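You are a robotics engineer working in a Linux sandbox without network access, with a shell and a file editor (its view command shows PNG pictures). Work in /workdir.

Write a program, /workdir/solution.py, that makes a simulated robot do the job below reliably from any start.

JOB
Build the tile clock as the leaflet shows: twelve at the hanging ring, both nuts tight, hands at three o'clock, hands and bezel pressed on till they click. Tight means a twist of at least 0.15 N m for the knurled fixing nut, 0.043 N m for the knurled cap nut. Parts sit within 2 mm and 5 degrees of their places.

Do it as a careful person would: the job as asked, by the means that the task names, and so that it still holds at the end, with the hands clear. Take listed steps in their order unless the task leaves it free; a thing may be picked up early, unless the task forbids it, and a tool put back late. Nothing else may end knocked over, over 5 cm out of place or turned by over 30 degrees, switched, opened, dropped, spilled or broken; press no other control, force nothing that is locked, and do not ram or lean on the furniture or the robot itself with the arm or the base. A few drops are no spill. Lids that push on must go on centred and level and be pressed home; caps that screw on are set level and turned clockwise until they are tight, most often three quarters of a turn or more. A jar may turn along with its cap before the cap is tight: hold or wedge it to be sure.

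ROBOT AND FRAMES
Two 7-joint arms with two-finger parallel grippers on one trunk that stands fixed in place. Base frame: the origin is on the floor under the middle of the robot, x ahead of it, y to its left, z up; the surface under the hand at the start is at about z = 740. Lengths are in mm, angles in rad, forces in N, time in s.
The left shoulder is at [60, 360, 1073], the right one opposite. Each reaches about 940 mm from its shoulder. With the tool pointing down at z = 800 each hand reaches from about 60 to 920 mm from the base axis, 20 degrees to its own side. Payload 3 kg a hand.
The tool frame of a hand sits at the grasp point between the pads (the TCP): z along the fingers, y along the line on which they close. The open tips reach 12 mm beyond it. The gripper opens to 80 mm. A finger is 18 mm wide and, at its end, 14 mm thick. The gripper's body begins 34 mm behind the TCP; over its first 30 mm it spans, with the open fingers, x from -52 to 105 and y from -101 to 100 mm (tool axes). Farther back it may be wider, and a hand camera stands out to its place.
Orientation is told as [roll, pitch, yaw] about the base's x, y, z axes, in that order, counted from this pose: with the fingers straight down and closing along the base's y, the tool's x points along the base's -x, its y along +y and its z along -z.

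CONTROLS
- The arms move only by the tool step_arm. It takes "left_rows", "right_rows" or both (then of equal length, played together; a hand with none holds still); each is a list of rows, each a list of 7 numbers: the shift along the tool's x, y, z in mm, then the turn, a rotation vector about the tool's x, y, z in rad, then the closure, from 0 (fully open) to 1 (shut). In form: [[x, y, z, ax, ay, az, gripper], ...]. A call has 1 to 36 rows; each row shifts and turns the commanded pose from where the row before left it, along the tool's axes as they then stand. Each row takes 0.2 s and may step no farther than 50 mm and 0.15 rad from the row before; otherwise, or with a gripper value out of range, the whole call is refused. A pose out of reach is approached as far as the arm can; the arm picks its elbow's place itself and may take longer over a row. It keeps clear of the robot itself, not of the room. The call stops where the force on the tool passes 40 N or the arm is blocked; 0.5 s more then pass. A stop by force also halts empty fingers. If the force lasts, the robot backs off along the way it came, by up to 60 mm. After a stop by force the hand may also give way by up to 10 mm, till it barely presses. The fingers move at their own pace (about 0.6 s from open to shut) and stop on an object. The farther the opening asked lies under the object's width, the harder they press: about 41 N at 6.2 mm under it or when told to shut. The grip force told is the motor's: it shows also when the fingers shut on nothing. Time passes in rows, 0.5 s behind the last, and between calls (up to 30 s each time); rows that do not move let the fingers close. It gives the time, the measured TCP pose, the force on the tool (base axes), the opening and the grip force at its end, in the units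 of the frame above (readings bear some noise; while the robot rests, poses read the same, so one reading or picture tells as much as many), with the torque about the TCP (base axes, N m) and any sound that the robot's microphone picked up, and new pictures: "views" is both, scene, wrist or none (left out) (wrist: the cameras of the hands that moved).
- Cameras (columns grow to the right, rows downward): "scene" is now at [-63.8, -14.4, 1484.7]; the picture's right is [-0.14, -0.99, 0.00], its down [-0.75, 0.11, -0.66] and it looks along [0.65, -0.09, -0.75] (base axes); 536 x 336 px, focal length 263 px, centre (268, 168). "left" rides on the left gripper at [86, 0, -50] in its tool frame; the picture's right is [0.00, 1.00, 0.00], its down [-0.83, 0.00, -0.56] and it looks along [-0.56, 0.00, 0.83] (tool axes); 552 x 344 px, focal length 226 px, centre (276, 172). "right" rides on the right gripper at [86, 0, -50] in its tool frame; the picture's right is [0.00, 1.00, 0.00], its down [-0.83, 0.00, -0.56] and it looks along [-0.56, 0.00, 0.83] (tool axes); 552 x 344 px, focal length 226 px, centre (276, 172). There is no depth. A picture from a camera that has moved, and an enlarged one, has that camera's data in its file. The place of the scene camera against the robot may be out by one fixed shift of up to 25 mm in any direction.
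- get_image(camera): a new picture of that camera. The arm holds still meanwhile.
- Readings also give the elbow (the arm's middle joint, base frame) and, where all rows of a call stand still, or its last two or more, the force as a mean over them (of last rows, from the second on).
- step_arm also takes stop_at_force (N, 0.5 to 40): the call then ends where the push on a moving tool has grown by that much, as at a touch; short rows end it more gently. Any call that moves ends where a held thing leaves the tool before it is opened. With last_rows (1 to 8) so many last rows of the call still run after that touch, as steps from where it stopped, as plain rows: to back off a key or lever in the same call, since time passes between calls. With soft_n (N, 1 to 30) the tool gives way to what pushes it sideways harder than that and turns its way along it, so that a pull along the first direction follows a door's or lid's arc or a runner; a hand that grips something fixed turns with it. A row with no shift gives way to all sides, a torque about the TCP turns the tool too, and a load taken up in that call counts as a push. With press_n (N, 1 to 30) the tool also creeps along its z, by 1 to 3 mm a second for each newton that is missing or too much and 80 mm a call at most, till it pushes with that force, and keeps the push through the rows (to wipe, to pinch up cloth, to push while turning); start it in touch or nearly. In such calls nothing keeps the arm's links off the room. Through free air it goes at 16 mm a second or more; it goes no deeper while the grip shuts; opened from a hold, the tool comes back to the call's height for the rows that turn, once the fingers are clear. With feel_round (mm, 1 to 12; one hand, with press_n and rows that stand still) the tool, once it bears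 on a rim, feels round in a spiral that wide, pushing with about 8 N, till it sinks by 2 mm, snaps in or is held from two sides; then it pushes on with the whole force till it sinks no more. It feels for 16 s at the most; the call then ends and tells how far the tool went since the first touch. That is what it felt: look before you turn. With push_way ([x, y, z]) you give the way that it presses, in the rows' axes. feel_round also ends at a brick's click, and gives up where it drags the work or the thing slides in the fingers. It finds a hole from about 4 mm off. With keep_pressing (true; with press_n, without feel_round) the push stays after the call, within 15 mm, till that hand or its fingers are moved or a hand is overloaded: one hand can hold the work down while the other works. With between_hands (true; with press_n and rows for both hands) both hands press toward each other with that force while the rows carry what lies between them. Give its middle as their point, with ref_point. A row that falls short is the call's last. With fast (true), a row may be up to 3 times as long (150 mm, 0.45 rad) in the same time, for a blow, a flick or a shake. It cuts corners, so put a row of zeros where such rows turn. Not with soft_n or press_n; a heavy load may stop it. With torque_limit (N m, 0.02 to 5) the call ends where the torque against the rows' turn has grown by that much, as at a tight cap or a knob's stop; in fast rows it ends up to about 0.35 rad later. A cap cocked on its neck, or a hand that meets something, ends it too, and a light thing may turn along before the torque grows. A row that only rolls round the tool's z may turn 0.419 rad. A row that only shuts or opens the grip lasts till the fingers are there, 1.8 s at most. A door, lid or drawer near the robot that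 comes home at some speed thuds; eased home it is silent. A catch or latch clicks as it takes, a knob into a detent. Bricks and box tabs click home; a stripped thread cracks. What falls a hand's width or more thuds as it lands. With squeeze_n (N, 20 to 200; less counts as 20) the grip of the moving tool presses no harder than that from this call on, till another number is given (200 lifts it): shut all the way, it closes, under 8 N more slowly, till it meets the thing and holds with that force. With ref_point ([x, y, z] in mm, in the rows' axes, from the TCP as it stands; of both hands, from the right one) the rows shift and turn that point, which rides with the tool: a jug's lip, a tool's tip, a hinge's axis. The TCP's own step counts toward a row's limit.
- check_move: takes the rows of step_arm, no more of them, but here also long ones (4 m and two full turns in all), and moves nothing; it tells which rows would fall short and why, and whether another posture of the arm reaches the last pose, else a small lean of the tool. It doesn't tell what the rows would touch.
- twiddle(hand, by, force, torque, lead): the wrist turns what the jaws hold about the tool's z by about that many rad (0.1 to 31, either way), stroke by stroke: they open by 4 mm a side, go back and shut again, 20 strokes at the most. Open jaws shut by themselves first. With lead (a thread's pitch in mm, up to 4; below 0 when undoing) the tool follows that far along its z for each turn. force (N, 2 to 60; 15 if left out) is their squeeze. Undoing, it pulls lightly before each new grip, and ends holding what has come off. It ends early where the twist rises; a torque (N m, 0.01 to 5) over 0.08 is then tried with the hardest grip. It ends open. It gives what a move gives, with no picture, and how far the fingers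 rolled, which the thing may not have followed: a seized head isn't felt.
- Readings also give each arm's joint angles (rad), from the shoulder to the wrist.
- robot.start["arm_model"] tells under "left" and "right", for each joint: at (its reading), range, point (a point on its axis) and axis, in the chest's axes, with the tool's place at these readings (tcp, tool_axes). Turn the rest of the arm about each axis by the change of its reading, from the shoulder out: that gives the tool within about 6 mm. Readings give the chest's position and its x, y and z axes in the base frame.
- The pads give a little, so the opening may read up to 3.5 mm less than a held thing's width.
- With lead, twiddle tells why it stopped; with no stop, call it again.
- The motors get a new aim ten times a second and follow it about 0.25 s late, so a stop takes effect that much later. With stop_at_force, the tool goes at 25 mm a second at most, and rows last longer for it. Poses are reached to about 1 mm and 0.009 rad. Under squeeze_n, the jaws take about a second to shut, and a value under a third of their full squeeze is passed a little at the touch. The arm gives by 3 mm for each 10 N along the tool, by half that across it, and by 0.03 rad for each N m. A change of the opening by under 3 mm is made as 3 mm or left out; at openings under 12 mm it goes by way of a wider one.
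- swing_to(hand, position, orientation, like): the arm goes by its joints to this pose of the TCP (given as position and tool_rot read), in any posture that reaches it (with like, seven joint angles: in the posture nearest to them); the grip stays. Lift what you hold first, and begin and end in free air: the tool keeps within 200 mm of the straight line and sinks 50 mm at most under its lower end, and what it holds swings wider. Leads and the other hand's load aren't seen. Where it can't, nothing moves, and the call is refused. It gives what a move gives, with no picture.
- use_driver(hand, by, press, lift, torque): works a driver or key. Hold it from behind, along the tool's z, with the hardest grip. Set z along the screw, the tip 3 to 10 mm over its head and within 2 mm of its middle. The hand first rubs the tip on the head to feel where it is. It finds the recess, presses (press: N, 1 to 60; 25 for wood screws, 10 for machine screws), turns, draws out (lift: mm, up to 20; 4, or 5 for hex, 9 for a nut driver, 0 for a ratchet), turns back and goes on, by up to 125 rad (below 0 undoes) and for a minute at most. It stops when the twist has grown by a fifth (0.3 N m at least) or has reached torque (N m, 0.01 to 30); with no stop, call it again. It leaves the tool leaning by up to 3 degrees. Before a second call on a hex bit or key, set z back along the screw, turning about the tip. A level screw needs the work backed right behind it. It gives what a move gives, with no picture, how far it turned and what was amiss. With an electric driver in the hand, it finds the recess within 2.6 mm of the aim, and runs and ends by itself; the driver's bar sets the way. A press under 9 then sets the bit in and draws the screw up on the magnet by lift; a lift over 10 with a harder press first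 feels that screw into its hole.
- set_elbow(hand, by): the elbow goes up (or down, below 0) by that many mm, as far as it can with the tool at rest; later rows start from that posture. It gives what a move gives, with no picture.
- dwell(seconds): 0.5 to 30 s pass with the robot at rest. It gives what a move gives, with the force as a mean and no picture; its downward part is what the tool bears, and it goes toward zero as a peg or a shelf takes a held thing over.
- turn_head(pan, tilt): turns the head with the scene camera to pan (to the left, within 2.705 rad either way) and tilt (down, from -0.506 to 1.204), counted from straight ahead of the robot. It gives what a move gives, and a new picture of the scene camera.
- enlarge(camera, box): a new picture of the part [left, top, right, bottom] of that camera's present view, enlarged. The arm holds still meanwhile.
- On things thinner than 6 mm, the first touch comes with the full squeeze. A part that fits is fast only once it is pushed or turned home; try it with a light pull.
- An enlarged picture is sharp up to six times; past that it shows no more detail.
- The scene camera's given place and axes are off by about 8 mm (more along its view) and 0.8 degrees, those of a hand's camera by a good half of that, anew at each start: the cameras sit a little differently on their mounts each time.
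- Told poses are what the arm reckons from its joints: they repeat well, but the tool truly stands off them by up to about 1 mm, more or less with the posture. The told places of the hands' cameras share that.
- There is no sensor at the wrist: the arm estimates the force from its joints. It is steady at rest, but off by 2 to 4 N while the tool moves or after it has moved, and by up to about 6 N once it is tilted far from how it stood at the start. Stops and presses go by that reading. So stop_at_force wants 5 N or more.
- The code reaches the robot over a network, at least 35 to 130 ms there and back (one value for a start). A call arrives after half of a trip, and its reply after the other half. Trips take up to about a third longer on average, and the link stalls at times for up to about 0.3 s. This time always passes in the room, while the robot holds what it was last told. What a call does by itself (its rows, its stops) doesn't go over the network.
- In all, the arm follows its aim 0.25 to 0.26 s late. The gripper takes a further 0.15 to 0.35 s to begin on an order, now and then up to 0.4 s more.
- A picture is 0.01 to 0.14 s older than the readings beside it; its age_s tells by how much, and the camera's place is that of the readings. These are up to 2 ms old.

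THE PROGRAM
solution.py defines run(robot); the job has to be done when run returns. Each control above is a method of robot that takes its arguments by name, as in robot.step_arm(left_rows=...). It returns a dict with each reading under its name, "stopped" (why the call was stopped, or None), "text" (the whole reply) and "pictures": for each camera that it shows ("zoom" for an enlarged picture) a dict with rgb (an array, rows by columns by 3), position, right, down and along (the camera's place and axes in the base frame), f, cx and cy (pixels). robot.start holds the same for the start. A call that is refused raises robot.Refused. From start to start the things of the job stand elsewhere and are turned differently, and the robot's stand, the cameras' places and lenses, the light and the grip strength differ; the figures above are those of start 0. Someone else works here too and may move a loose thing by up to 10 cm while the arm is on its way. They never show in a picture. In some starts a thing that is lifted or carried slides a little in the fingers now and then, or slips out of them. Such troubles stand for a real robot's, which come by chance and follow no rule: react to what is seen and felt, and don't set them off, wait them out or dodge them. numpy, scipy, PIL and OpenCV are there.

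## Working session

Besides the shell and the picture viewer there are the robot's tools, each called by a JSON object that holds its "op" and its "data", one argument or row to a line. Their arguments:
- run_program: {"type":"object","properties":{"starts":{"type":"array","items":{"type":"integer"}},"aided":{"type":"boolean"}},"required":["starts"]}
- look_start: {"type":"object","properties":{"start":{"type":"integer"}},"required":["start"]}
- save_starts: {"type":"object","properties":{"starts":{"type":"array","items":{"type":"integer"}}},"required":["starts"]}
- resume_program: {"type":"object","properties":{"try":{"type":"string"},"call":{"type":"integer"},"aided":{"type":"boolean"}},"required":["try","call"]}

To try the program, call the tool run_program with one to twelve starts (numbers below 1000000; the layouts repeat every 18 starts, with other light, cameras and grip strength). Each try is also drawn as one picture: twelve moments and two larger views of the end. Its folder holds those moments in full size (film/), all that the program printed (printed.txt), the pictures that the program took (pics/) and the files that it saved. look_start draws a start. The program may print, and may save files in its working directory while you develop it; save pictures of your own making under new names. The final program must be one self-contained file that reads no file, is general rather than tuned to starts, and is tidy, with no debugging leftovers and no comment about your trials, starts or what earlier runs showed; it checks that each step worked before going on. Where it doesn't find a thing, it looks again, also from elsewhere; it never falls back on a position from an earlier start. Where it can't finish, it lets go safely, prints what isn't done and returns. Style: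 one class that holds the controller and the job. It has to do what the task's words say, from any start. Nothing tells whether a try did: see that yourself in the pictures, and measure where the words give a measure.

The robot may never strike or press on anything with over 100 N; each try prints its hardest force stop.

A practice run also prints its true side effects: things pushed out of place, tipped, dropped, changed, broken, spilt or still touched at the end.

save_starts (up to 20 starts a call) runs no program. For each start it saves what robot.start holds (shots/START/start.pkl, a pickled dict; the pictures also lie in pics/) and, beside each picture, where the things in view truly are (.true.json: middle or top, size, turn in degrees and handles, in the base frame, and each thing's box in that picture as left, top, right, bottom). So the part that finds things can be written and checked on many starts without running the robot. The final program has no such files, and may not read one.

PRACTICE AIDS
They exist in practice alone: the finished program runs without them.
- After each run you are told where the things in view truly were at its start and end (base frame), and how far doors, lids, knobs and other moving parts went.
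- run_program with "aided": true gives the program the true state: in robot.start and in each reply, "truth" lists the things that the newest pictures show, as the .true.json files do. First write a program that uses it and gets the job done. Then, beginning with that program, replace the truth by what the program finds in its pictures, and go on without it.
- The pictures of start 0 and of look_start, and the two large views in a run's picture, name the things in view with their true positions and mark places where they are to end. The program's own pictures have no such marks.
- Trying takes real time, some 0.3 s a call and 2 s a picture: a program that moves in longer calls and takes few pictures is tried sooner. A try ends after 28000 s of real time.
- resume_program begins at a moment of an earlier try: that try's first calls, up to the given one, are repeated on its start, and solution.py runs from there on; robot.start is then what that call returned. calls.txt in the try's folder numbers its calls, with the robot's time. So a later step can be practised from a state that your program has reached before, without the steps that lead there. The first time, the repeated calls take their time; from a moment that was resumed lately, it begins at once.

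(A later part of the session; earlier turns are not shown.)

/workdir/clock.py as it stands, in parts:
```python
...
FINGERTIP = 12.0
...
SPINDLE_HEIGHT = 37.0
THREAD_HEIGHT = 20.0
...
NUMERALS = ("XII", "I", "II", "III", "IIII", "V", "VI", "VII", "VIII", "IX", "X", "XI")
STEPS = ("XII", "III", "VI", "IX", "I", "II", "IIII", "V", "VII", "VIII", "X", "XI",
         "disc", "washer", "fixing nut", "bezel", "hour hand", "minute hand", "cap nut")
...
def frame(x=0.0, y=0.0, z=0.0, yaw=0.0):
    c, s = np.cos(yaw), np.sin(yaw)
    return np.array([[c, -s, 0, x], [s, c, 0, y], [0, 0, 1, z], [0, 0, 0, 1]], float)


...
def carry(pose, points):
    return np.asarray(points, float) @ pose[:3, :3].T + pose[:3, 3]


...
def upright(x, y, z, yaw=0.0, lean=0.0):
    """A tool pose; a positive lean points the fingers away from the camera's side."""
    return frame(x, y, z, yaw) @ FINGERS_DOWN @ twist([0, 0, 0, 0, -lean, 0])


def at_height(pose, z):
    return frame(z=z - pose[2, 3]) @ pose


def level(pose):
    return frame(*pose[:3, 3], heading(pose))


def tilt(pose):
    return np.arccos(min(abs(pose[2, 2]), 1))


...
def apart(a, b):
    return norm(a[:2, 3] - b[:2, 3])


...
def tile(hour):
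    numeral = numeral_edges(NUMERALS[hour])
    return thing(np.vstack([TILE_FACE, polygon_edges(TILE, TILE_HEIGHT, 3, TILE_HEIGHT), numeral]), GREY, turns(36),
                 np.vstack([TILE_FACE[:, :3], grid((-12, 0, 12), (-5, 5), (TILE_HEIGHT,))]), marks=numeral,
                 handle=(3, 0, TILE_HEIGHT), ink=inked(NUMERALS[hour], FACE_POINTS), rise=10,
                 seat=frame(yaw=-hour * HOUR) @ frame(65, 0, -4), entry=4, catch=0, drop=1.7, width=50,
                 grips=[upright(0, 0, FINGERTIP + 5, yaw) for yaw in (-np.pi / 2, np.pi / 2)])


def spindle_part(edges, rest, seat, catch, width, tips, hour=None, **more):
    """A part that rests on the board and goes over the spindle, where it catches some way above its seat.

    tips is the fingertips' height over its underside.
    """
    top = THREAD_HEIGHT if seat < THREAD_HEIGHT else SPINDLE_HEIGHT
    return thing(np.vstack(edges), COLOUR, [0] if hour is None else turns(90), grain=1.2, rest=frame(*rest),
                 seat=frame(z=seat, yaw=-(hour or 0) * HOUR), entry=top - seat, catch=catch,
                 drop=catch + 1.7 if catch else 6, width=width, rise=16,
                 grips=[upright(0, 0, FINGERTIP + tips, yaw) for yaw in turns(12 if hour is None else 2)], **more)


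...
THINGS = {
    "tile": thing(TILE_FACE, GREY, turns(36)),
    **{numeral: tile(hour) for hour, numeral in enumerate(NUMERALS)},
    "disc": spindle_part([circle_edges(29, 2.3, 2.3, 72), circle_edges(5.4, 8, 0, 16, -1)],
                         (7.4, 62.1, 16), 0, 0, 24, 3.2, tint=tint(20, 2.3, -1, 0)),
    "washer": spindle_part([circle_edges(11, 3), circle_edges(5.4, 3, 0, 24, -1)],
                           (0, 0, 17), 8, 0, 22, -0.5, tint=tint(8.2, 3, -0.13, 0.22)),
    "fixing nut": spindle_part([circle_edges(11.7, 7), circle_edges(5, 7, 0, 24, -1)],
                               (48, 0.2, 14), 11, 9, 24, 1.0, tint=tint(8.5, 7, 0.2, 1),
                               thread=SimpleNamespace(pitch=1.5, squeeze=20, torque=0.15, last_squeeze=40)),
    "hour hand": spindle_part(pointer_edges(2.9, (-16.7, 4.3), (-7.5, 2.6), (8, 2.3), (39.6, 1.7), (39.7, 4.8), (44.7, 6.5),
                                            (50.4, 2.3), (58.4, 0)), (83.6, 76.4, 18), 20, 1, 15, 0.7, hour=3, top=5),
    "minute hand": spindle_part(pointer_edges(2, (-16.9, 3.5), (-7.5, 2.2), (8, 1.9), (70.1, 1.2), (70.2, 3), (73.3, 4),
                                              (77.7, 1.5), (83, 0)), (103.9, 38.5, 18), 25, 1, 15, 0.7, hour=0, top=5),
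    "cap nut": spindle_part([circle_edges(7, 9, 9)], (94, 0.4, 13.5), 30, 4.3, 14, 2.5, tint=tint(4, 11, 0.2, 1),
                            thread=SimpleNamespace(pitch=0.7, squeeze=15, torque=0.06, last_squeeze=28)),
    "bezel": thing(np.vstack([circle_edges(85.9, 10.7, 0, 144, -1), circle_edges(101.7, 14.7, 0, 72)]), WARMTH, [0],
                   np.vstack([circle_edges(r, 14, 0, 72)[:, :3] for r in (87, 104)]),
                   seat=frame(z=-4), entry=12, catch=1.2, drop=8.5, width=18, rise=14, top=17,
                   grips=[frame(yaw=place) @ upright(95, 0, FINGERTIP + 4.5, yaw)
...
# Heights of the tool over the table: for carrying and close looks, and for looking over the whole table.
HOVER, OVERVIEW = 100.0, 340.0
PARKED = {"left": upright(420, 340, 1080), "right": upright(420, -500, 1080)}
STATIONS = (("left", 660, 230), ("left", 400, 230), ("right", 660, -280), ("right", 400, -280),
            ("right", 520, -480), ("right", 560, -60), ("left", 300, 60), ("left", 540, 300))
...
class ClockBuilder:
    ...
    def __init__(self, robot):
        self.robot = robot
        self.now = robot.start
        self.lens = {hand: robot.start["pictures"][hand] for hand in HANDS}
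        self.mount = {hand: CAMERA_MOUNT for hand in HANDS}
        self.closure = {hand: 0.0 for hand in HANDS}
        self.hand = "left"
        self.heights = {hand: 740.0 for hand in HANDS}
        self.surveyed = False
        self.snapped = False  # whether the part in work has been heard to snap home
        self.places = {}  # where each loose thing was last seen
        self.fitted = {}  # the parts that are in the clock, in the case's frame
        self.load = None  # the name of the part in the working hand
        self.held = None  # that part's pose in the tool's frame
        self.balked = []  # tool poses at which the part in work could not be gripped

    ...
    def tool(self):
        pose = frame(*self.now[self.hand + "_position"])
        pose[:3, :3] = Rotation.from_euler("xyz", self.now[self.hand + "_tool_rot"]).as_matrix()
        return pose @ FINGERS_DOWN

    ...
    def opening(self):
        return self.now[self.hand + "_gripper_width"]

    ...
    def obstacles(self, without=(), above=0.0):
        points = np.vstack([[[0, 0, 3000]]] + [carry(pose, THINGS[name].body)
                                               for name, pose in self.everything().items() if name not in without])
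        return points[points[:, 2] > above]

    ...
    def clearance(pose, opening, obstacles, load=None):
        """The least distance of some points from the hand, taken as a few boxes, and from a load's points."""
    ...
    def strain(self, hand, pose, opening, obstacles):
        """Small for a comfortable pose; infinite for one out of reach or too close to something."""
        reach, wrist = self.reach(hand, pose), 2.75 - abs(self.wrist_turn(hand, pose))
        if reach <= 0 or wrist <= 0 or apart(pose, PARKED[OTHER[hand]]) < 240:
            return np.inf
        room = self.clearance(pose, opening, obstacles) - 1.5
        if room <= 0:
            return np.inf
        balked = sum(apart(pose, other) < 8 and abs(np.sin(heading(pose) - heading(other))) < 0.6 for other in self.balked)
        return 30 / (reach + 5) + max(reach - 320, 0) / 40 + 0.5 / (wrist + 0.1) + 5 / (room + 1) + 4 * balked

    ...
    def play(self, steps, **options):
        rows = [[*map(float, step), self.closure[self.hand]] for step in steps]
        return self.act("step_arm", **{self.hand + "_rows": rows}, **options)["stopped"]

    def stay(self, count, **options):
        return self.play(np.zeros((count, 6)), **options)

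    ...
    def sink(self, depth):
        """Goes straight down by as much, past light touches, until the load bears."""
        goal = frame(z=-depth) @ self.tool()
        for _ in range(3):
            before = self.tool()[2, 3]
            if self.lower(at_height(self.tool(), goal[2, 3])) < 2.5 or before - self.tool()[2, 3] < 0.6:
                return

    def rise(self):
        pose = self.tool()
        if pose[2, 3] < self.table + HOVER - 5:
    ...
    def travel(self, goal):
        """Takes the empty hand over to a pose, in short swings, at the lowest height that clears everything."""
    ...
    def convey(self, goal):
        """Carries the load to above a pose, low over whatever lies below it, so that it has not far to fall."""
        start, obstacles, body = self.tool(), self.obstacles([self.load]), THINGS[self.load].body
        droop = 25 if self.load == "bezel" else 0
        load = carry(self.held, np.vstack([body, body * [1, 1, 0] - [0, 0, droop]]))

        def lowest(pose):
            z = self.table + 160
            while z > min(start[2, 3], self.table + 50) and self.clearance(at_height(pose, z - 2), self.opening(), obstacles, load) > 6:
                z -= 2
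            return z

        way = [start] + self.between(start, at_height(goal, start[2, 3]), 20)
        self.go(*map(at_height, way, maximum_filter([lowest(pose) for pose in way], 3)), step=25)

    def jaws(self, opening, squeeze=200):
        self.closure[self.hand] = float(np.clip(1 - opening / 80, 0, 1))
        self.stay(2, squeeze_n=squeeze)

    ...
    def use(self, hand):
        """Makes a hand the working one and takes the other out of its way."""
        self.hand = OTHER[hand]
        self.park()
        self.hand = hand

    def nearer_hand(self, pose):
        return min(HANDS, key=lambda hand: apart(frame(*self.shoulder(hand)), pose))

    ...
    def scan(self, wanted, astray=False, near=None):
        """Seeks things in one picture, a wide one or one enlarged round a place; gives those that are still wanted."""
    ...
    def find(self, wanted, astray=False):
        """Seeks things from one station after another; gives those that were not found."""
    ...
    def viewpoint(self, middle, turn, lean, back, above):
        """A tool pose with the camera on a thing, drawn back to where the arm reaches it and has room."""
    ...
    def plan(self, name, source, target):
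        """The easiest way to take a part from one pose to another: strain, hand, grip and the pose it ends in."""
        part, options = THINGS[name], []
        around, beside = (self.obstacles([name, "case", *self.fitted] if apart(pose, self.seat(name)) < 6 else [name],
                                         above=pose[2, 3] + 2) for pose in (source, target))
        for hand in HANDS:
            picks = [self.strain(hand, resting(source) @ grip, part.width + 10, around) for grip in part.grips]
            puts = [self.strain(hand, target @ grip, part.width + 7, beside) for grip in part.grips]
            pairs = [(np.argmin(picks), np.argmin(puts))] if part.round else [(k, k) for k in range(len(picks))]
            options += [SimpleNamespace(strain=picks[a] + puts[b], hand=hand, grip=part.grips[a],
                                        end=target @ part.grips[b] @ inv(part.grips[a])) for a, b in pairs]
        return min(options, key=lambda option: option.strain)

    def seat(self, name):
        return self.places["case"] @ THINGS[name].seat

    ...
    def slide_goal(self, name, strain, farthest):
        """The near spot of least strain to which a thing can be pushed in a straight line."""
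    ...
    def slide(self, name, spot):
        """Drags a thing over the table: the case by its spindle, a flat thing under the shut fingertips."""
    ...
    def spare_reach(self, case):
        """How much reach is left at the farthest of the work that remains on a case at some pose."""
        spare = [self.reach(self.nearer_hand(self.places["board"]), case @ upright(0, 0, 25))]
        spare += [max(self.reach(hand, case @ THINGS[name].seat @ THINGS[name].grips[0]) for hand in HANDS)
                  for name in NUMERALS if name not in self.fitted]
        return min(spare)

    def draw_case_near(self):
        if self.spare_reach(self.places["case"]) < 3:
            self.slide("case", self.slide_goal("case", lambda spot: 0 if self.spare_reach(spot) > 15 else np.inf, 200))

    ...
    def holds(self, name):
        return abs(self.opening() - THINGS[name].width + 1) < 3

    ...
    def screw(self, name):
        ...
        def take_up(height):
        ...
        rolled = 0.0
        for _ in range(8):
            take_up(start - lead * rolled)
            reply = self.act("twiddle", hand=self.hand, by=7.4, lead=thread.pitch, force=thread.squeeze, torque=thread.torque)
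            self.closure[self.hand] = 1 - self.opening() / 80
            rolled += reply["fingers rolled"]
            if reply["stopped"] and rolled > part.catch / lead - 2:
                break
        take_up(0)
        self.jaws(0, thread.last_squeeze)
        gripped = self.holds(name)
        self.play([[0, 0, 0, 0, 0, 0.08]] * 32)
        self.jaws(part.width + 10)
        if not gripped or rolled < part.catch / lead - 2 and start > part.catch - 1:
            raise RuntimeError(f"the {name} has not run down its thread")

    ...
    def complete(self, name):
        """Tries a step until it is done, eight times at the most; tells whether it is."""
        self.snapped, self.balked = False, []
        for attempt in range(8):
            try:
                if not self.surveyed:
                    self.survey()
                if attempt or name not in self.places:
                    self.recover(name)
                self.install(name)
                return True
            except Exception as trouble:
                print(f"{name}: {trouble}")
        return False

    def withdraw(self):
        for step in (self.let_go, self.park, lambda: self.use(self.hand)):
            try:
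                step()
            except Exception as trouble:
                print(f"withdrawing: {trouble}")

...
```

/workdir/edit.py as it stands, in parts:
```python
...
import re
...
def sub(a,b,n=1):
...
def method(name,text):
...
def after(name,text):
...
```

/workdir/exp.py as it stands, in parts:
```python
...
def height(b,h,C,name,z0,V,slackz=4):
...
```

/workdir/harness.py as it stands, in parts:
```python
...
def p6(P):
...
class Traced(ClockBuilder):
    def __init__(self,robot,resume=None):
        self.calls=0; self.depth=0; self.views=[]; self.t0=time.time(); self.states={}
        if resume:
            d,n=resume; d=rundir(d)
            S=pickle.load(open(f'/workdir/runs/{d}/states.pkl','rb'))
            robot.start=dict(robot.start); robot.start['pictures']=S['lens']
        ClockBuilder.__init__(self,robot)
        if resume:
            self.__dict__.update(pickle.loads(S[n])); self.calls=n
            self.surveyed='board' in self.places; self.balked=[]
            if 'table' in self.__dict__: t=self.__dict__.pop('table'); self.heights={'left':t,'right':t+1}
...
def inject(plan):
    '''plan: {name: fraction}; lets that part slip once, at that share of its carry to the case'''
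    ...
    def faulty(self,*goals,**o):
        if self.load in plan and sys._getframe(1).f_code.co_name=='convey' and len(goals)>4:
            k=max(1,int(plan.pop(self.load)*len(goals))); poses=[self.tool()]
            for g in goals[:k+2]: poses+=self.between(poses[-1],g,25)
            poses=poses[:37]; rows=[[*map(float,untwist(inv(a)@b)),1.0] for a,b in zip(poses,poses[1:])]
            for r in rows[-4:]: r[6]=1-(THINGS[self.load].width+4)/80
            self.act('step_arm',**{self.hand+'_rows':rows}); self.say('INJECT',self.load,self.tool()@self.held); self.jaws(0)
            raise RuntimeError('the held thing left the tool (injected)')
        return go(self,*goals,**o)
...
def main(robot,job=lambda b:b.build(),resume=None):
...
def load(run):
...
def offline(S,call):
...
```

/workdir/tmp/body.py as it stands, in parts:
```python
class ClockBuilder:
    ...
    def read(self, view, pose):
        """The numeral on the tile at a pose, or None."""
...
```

```bash
cd /workdir; grep -E "RES|EXC" runs/050_start4/log.txt | cut -c1-330
```

```text
RES undone [-88.0, -69.0]
RES slow 18.0 [-88.0, -117.0]
RES fast [-88.0, -118.0]
RES fast [-89.0, -118.0]
RES jerky [-89.0, -119.0]
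RES jerky [-89.0, -119.0]
RES top 20 17 None [-2.0, -5.4, 19.8] 6.6 [-89.0, -119.0]
RES top 30 17 None [-4.0, -9.0, 29.6] 6.2 [-89.0, -120.0]
RES top 30 21 stopped in row 14 (left hand): the force on the tool passed its limit at 40 N (the readings are from after the stop); the commanded pose is now the measured one [-2.2, 0.9, 4.7] 6.6 [-89.0, -120.0]
```

```bash
cd /workdir; cat > tmp/e.py <<'E'
import sys; sys.path.insert(0,'/workdir')
from edit import *
# tightening
sub('''        take_up(0)
        self.jaws(0, thread.last_squeeze)
        gripped = self.holds(name)
        self.play([[0, 0, 0, 0, 0, 0.08]] * 32)
        self.jaws(part.width + 10)
''','''        for _ in range(3):
            take_up(0)
            self.jaws(0, thread.last_squeeze)
            gripped = self.holds(name)
            self.play([[0, 0, 0, 0, 0, 0.14]] * 18)
            self.jaws(part.width + 10)
''')
sub("torque=0.06, last_squeeze=28","torque=0.06, last_squeeze=24")
# more tile grips
sub('''                 grips=[upright(0, 0, FINGERTIP + 5, yaw) for yaw in (-np.pi / 2, np.pi / 2)])
''','''                 grips=[upright(0, aside, FINGERTIP + tips, yaw) for aside, tips in ((0, 5), (7, 5), (-7, 5), (0, 7.3))
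                        for yaw in (-np.pi / 2, np.pi / 2)])
''')
sub('''            options += [SimpleNamespace(strain=picks[a] + puts[b], hand=hand, grip=part.grips[a],
''','''            options += [SimpleNamespace(strain=picks[a] + puts[b] + 6 * (a > 1 and not part.round), hand=hand, grip=part.grips[a],
''')
sub("if reach <= 0 or wrist <= 0 or apart","if reach <= 0 or wrist <= 0 or tilt(pose) > STEEP or apart")
sub('''HOVER, OVERVIEW = 100.0, 340.0
''','''HOVER, OVERVIEW = 100.0, 340.0
STEEP = 0.32  # a hand that leans more than this comes too close to the table
''')
# handles
sub('''def spindle_part(edges, rest, seat, catch, width, tips, hour=None, **more):''','''def spindle_part(edges, rest, seat, catch, width, top, tips, hour=None, **more):''')
sub('''    top = THREAD_HEIGHT if seat < THREAD_HEIGHT else SPINDLE_HEIGHT
''','''    mouth = THREAD_HEIGHT if seat < THREAD_HEIGHT else SPINDLE_HEIGHT
''')
sub("entry=top - seat, catch=catch,","entry=mouth - seat, catch=catch,")
sub("width=width, rise=16,","width=width, rise=16, top=top, handle=(0, 0, top),")
sub("0, 0, 24, 3.2, tint","0, 0, 24, 8, 3.2, tint")
sub("8, 0, 22, -0.5, tint","8, 0, 22, 3, -0.5, tint")
sub("11, 9, 24, 1.0, tint","11, 9, 24, 7, 1.0, tint")
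sub("20, 1, 15, 0.7, hour=3, top=5)","20, 1, 15, 5, 0.7, hour=3)")
sub("25, 1, 15, 0.7, hour=0, top=5)","25, 1, 15, 5, 0.7, hour=0)")
sub("30, 4.3, 14, 2.5, tint","30, 4.3, 14, 12, 2.5, tint")
sub("width=18, rise=14, top=17,","width=18, rise=14, top=17, handle=(-95, 0, 17),")
# low carry
sub('''            z = self.table + 160
            while z > min(start[2, 3], self.table + 50) and self.clearance(at_height(pose, z - 2), self.opening(), obstacles, load) > 6:
''','''            z = self.table + 160
            while z > floor and self.clearance(at_height(pose, z - 2), self.opening(), obstacles, load) > 6:
''')
sub('''        load = carry(self.held, np.vstack([body, body * [1, 1, 0] - [0, 0, droop]]))
''','''        load = carry(self.held, np.vstack([body, body * [1, 1, 0] - [0, 0, droop]]))
        floor = self.table + 11 + start[2, 3] - carry(start, load)[:, 2].min()
''')
method('seek','''
    def look_round(self, name, place, closely):
        """Seeks a thing from three sides of a place, beginning with another side each time; tells whether it is found."""
        self.use(self.nearer_hand(place))
        self.jaws(80)
        for _ in range(3):
            turn, above = next(self.sides[name in STEPS])
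            self.travel(self.viewpoint(place, turn, 0, 0.5 * above, above))
            if not self.scan([name], name in STEPS, place if closely else None):
                return True
        return False

    def seek(self, name):
        """Finds a thing afresh: round where it was last seen, then from all stations.

        A part that has fallen by the case may lean on it or hide behind it, so the case is drawn away from there.
        """
        if name in self.places:
            last = at_height(self.places[name], self.table)
            if name in STEPS and self.look_round(name, last, True):
                return
            if name in STEPS and self.draw_case_from(last) and self.look_round(name, last, True):
                return
            if self.look_round(name, last, False):
                return
        if self.find([name], name in STEPS):
            raise RuntimeError(f"the {name} is nowhere to be seen")
''')
sub('''        for _ in range(3):
            turn, above = next(self.sides[name in STEPS])
''','''        for turn, above in np.roll(((0, 260), (-1.5, 220), (1.2, 220)), 1 - self.attempt, axis=0):
''')
sub('''        self.balked = []  # tool''','''        self.attempt = 0  # how often the step in work has gone wrong
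        self.balked = []  # tool''')
sub("for attempt in range(8):\n            try:","for self.attempt in range(10):\n            try:")
sub("if attempt or name not in self.places:","if self.attempt or name not in self.places:")
sub("eight times at the most","ten times at the most")
after('draw_case_near','''
    def draw_case_from(self, place):
        """Draws the case away from a place, if that lies by its edge and there is room; tells whether it did."""
        case = self.places["case"]
        if not 50 < apart(place, case) < 170:
            return False
        away = (case - place)[:2, 3] / apart(place, case)

        def strain(spot):
            gain = (spot - case)[:2, 3] @ away
            return max(50 - gain, 0) / 8 if gain > 15 and self.spare_reach(spot) > 5 else np.inf

        spot = self.slide_goal("case", strain, 90, self.loose_near(place))
        if spot is not None:
            self.slide("case", spot)
        return spot is not None
''')
E
echo
```

```text
(no output)
```

```bash
cd /workdir && python3 - <<'E'
s=open('tmp/e.py').read()
s=s[:s.index("after('draw_case_near'")]
s=s.replace("self.draw_case_from(last) and","self.draw_case_from(name) and")
s+='''
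after('draw_case_near',\'\'\'
    def draw_case_from(self, name):
        """Draws the case away from a part that lies by its edge, if there is room; tells whether it did."""
        case, place = self.places["case"], self.places[name]
        if not 50 < apart(place, case) < 170:
            return False

        def strain(spot):
            gain = (spot - case)[:2, 3] @ (case - place)[:2, 3] / apart(place, case)
            return max(50 - gain, 0) / 8 if gain > 15 and self.spare_reach(spot) > 5 else np.inf

        del self.places[name]
        try:
            spot = self.slide_goal("case", strain, 90)
            if spot is not None:
                self.slide("case", spot)
        finally:
            self.places[name] = at_height(level(place), self.table)
        return spot is not None
\'\'\')
method('room',\'\'\'
    def room(self, name, above=0.0):
        """A function that tells how far a thing at some pose would lie from all the others that reach above a height."""
        others = cKDTree(self.obstacles([name, *self.riders(name)], above)[:, :2])
        return lambda pose: others.query(carry(pose, THINGS[name].body)[:, :2])[0].min()
\'\'\')
sub("""to which a thing can be pushed in a straight line.""","""to which a thing can be pushed in a straight line, or None.""")
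sub("""        start, room = self.places[name], self.room(name)
""","""        start = level(self.places[name])
        room = self.room(name, start[2, 3] + 4 if name in STEPS else 0)
""")
sub("""        if cost == np.inf:
            raise RuntimeError(f"there is nowhere to push the {name}")
        return spot
""","""        return spot if cost < np.inf else None
""")
sub("""        start, riders, opening = self.places[name], self.riders(name), 24 * (name == "case")
""","""        if spot is None:
            raise RuntimeError(f"there is nowhere to push the {name}")
        start, riders, opening = level(self.places[name]), self.riders(name), 24 * (name == "case")
""")
sub("""        elif self.plan(name, pose, pose).strain == np.inf:
            self.slide(name, self.slide_goal(name, lambda spot: min(
                self.plan(name, spot, seat).strain, self.plan(name, spot, spot).strain + 3), 160))
""","""        elif self.plan(name, pose, pose).strain == np.inf:
            on_dial = apart(pose, case) < 95
            if not on_dial and (tilt(pose) > STEEP or name not in NUMERALS) and self.draw_case_from(name):
                self.seek(name)
                return
            self.slide(name, self.slide_goal(name, lambda spot: np.inf if on_dial and apart(spot, case) > 72 else min(
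                self.plan(name, spot, seat).strain, self.plan(name, spot, spot).strain + 3), 160))
""")
sub("""        pose, seat = self.places[name], self.seat(name)
        if name in self.riders""","""        pose, seat, case = self.places[name], self.seat(name), self.places["case"]
        if name in self.riders""")
sub("""            self.places[self.load], self.load = self.tool() @ self.held, None
""","""            source, pose = self.places[self.load], self.tool() @ self.held
            back = (source - pose)[:2, 3] * min(30 / (apart(source, pose) + 1), 1)  # it fell before the arm stopped
            self.places[self.load], self.load = frame(*back) @ pose, None
""")
'''
open('tmp/e.py','w').write(s)
E
cp clock.py tmp/clock_c7a.py; python3 tmp/e.py && python3 -c "import clock" && grep -n "def let_go" -A16 clock.py
```

```text
1206:    def let_go(self):
1207-        """Frees the working hand, setting down what it still holds, and lifts both hands."""
1208-        self.stay(4)
1209-        if self.load and self.opening() > 3:
1210-            spot = min(self.free_spots(self.load), key=lambda spot: apart(spot, self.tool()))
1211-            self.set_down(frame(*spot[:3, 3], heading(self.tool() @ self.held)))
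1212-        elif self.load:
1213-            source, pose = self.places[self.load], self.tool() @ self.held
1214-            back = (source - pose)[:2, 3] * min(30 / (apart(source, pose) + 1), 1)  # it fell before the arm stopped
1215-            self.places[self.load], self.load = frame(*back) @ pose, None
1216-        self.jaws(min(self.opening() + 7, 80))
1217-        for self.hand in (OTHER[self.hand], self.hand):
1218-            self.rise()
1219-
1220-    def recover(self, name):
1221-        """After a mishap: finds the case and the part afresh."""
1222-        self.let_go()
```

```bash
cd /workdir && cat > tmp/e.py <<'E'
import sys; sys.path.insert(0,'/workdir')
from edit import *
sub('''        self.stay(4)
        if self.load and''','''        if self.stay(4):
            self.stay(4)
        if self.load and''')
sub("for self.attempt in range(10):","for self.attempt in range(ATTEMPTS):")
sub("Tries a step until it is done, ten times at the most; tells whether it is.","Tries a step until it is done or the attempts are used up; tells whether it is done.")
sub('''STEEP = 0.32''','''ATTEMPTS = 10
STEEP = 0.32''')
E
python3 tmp/e.py; python3 - <<'E'
s=open('/workdir/harness.py').read()
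s=s.replace("k=max(1,int(plan.pop(self.load)*len(goals))); poses=[self.tool()]","""f=plan.pop(self.load); poses=[self.tool()]
            k=max(1,int(f*len(goals))) if f<=1 else next((i for i,g in enumerate(goals) if apart(g,self.places['case'])<f),len(goals)-2)""")
s=s.replace("self.surveyed='board' in self.places; self.balked=[]","self.surveyed='board' in self.places; self.balked=[]; self.attempt=0")
s=s.replace("QUIET={","QUIET={'fit_on_seat',")
s+='''def stress(robot,tiles=6,others=7):
    rng=np.random.default_rng(int(abs(sum(robot.start['left_position'])*10)))
    plan={n:rng.uniform(60,140) for n in rng.permutation(NUMERALS)[:tiles]}
    plan.update({n:rng.uniform(.25,.95) for n in rng.permutation(STEPS[12:])[:others]})
    inject(plan); clock.ATTEMPTS=5
    def job(b):
        bad=0
        for name in STEPS:
            if name not in b.fitted and not b.complete(name):
                print('GAVE UP:',name); bad+=1
                if name not in NUMERALS or bad>1: break
        b.withdraw()
    main(robot,job)
'''
open('/workdir/harness.py','w').write(s)
E
printf "import sys; sys.path.insert(0,'/workdir')\nfrom harness import *\ndef run(robot): stress(robot)\n" > solution.py; python3 -c "import solution"; python3 -m pyflakes clock.py 2>/dev/null; cat > tmp/t8.py <<'E'
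import sys; sys.path.insert(0,'/workdir')
from tmp.ov import *
V,S=load('046_12')
for call,name in ((62,'XII'),(650,'fixing nut'),(695,'bezel')):
    while call not in S: call+=1
    b=offline(S,call); b.balked=[]; b.attempt=1
    if name not in b.places: print(list(b.places)); continue
    t=time.time(); p=b.plan(name,b.places[name],b.seat(name)); print(name,p.strain,p.hand,p6(p.grip),time.time()-t)
    b.slide=lambda n,s: print('slide',n,p6(b.places[n]),p6(s))
    b.places[name]=b.places['case']@frame(-120,20,-10); t=time.time(); print(b.draw_case_from(name),time.time()-t)
    b.places[name]=b.places['case']@frame(-20,120,-10); print(b.draw_case_from(name))
print(np.roll(((0, 260), (-1.5, 220), (1.2, 220)), 1 - 2, axis=0))
E
python3 tmp/t8.py
```

```text
XII 3.938059167742344 left (0.0 0.0 17.0|-90.0|0.0 0.0) 0.008631229400634766
slide case (691.8 -3.4 763.9|1.4|0.0 0.0) (703.3 -31.2 763.9|1.4|0.0 0.0)
True 0.024868488311767578
slide case (691.8 -3.4 763.9|1.4|0.0 0.0) (691.8 -33.4 763.9|1.4|0.0 0.0)
True
fixing nut 1.2909815746082183 left (0.0 0.0 13.0|-0.0|0.0 0.0) 0.011344432830810547
slide case (686.4 -2.1 764.3|1.6|0.0 0.0) (714.7 -30.4 764.3|1.6|0.0 0.0)
True 0.031119823455810547
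slide case (686.4 -2.1 764.3|1.6|0.0 0.0) (686.4 -52.1 764.3|1.6|0.0 0.0)
True
bezel 0.7431573037196504 right (-72.8 61.1 16.5|50.0|0.0 0.0) 0.032924652099609375
slide case (685.7 -2.9 763.7|1.4|0.0 0.0) (714.0 -31.1 763.7|1.4|0.0 0.0)
True 0.043092966079711914
slide case (685.7 -2.9 763.7|1.4|0.0 0.0) (685.7 -52.9 763.7|1.4|0.0 0.0)
True
[[ -1.5 220. ]
 [  1.2 220. ]
 [  0.  260. ]]
```

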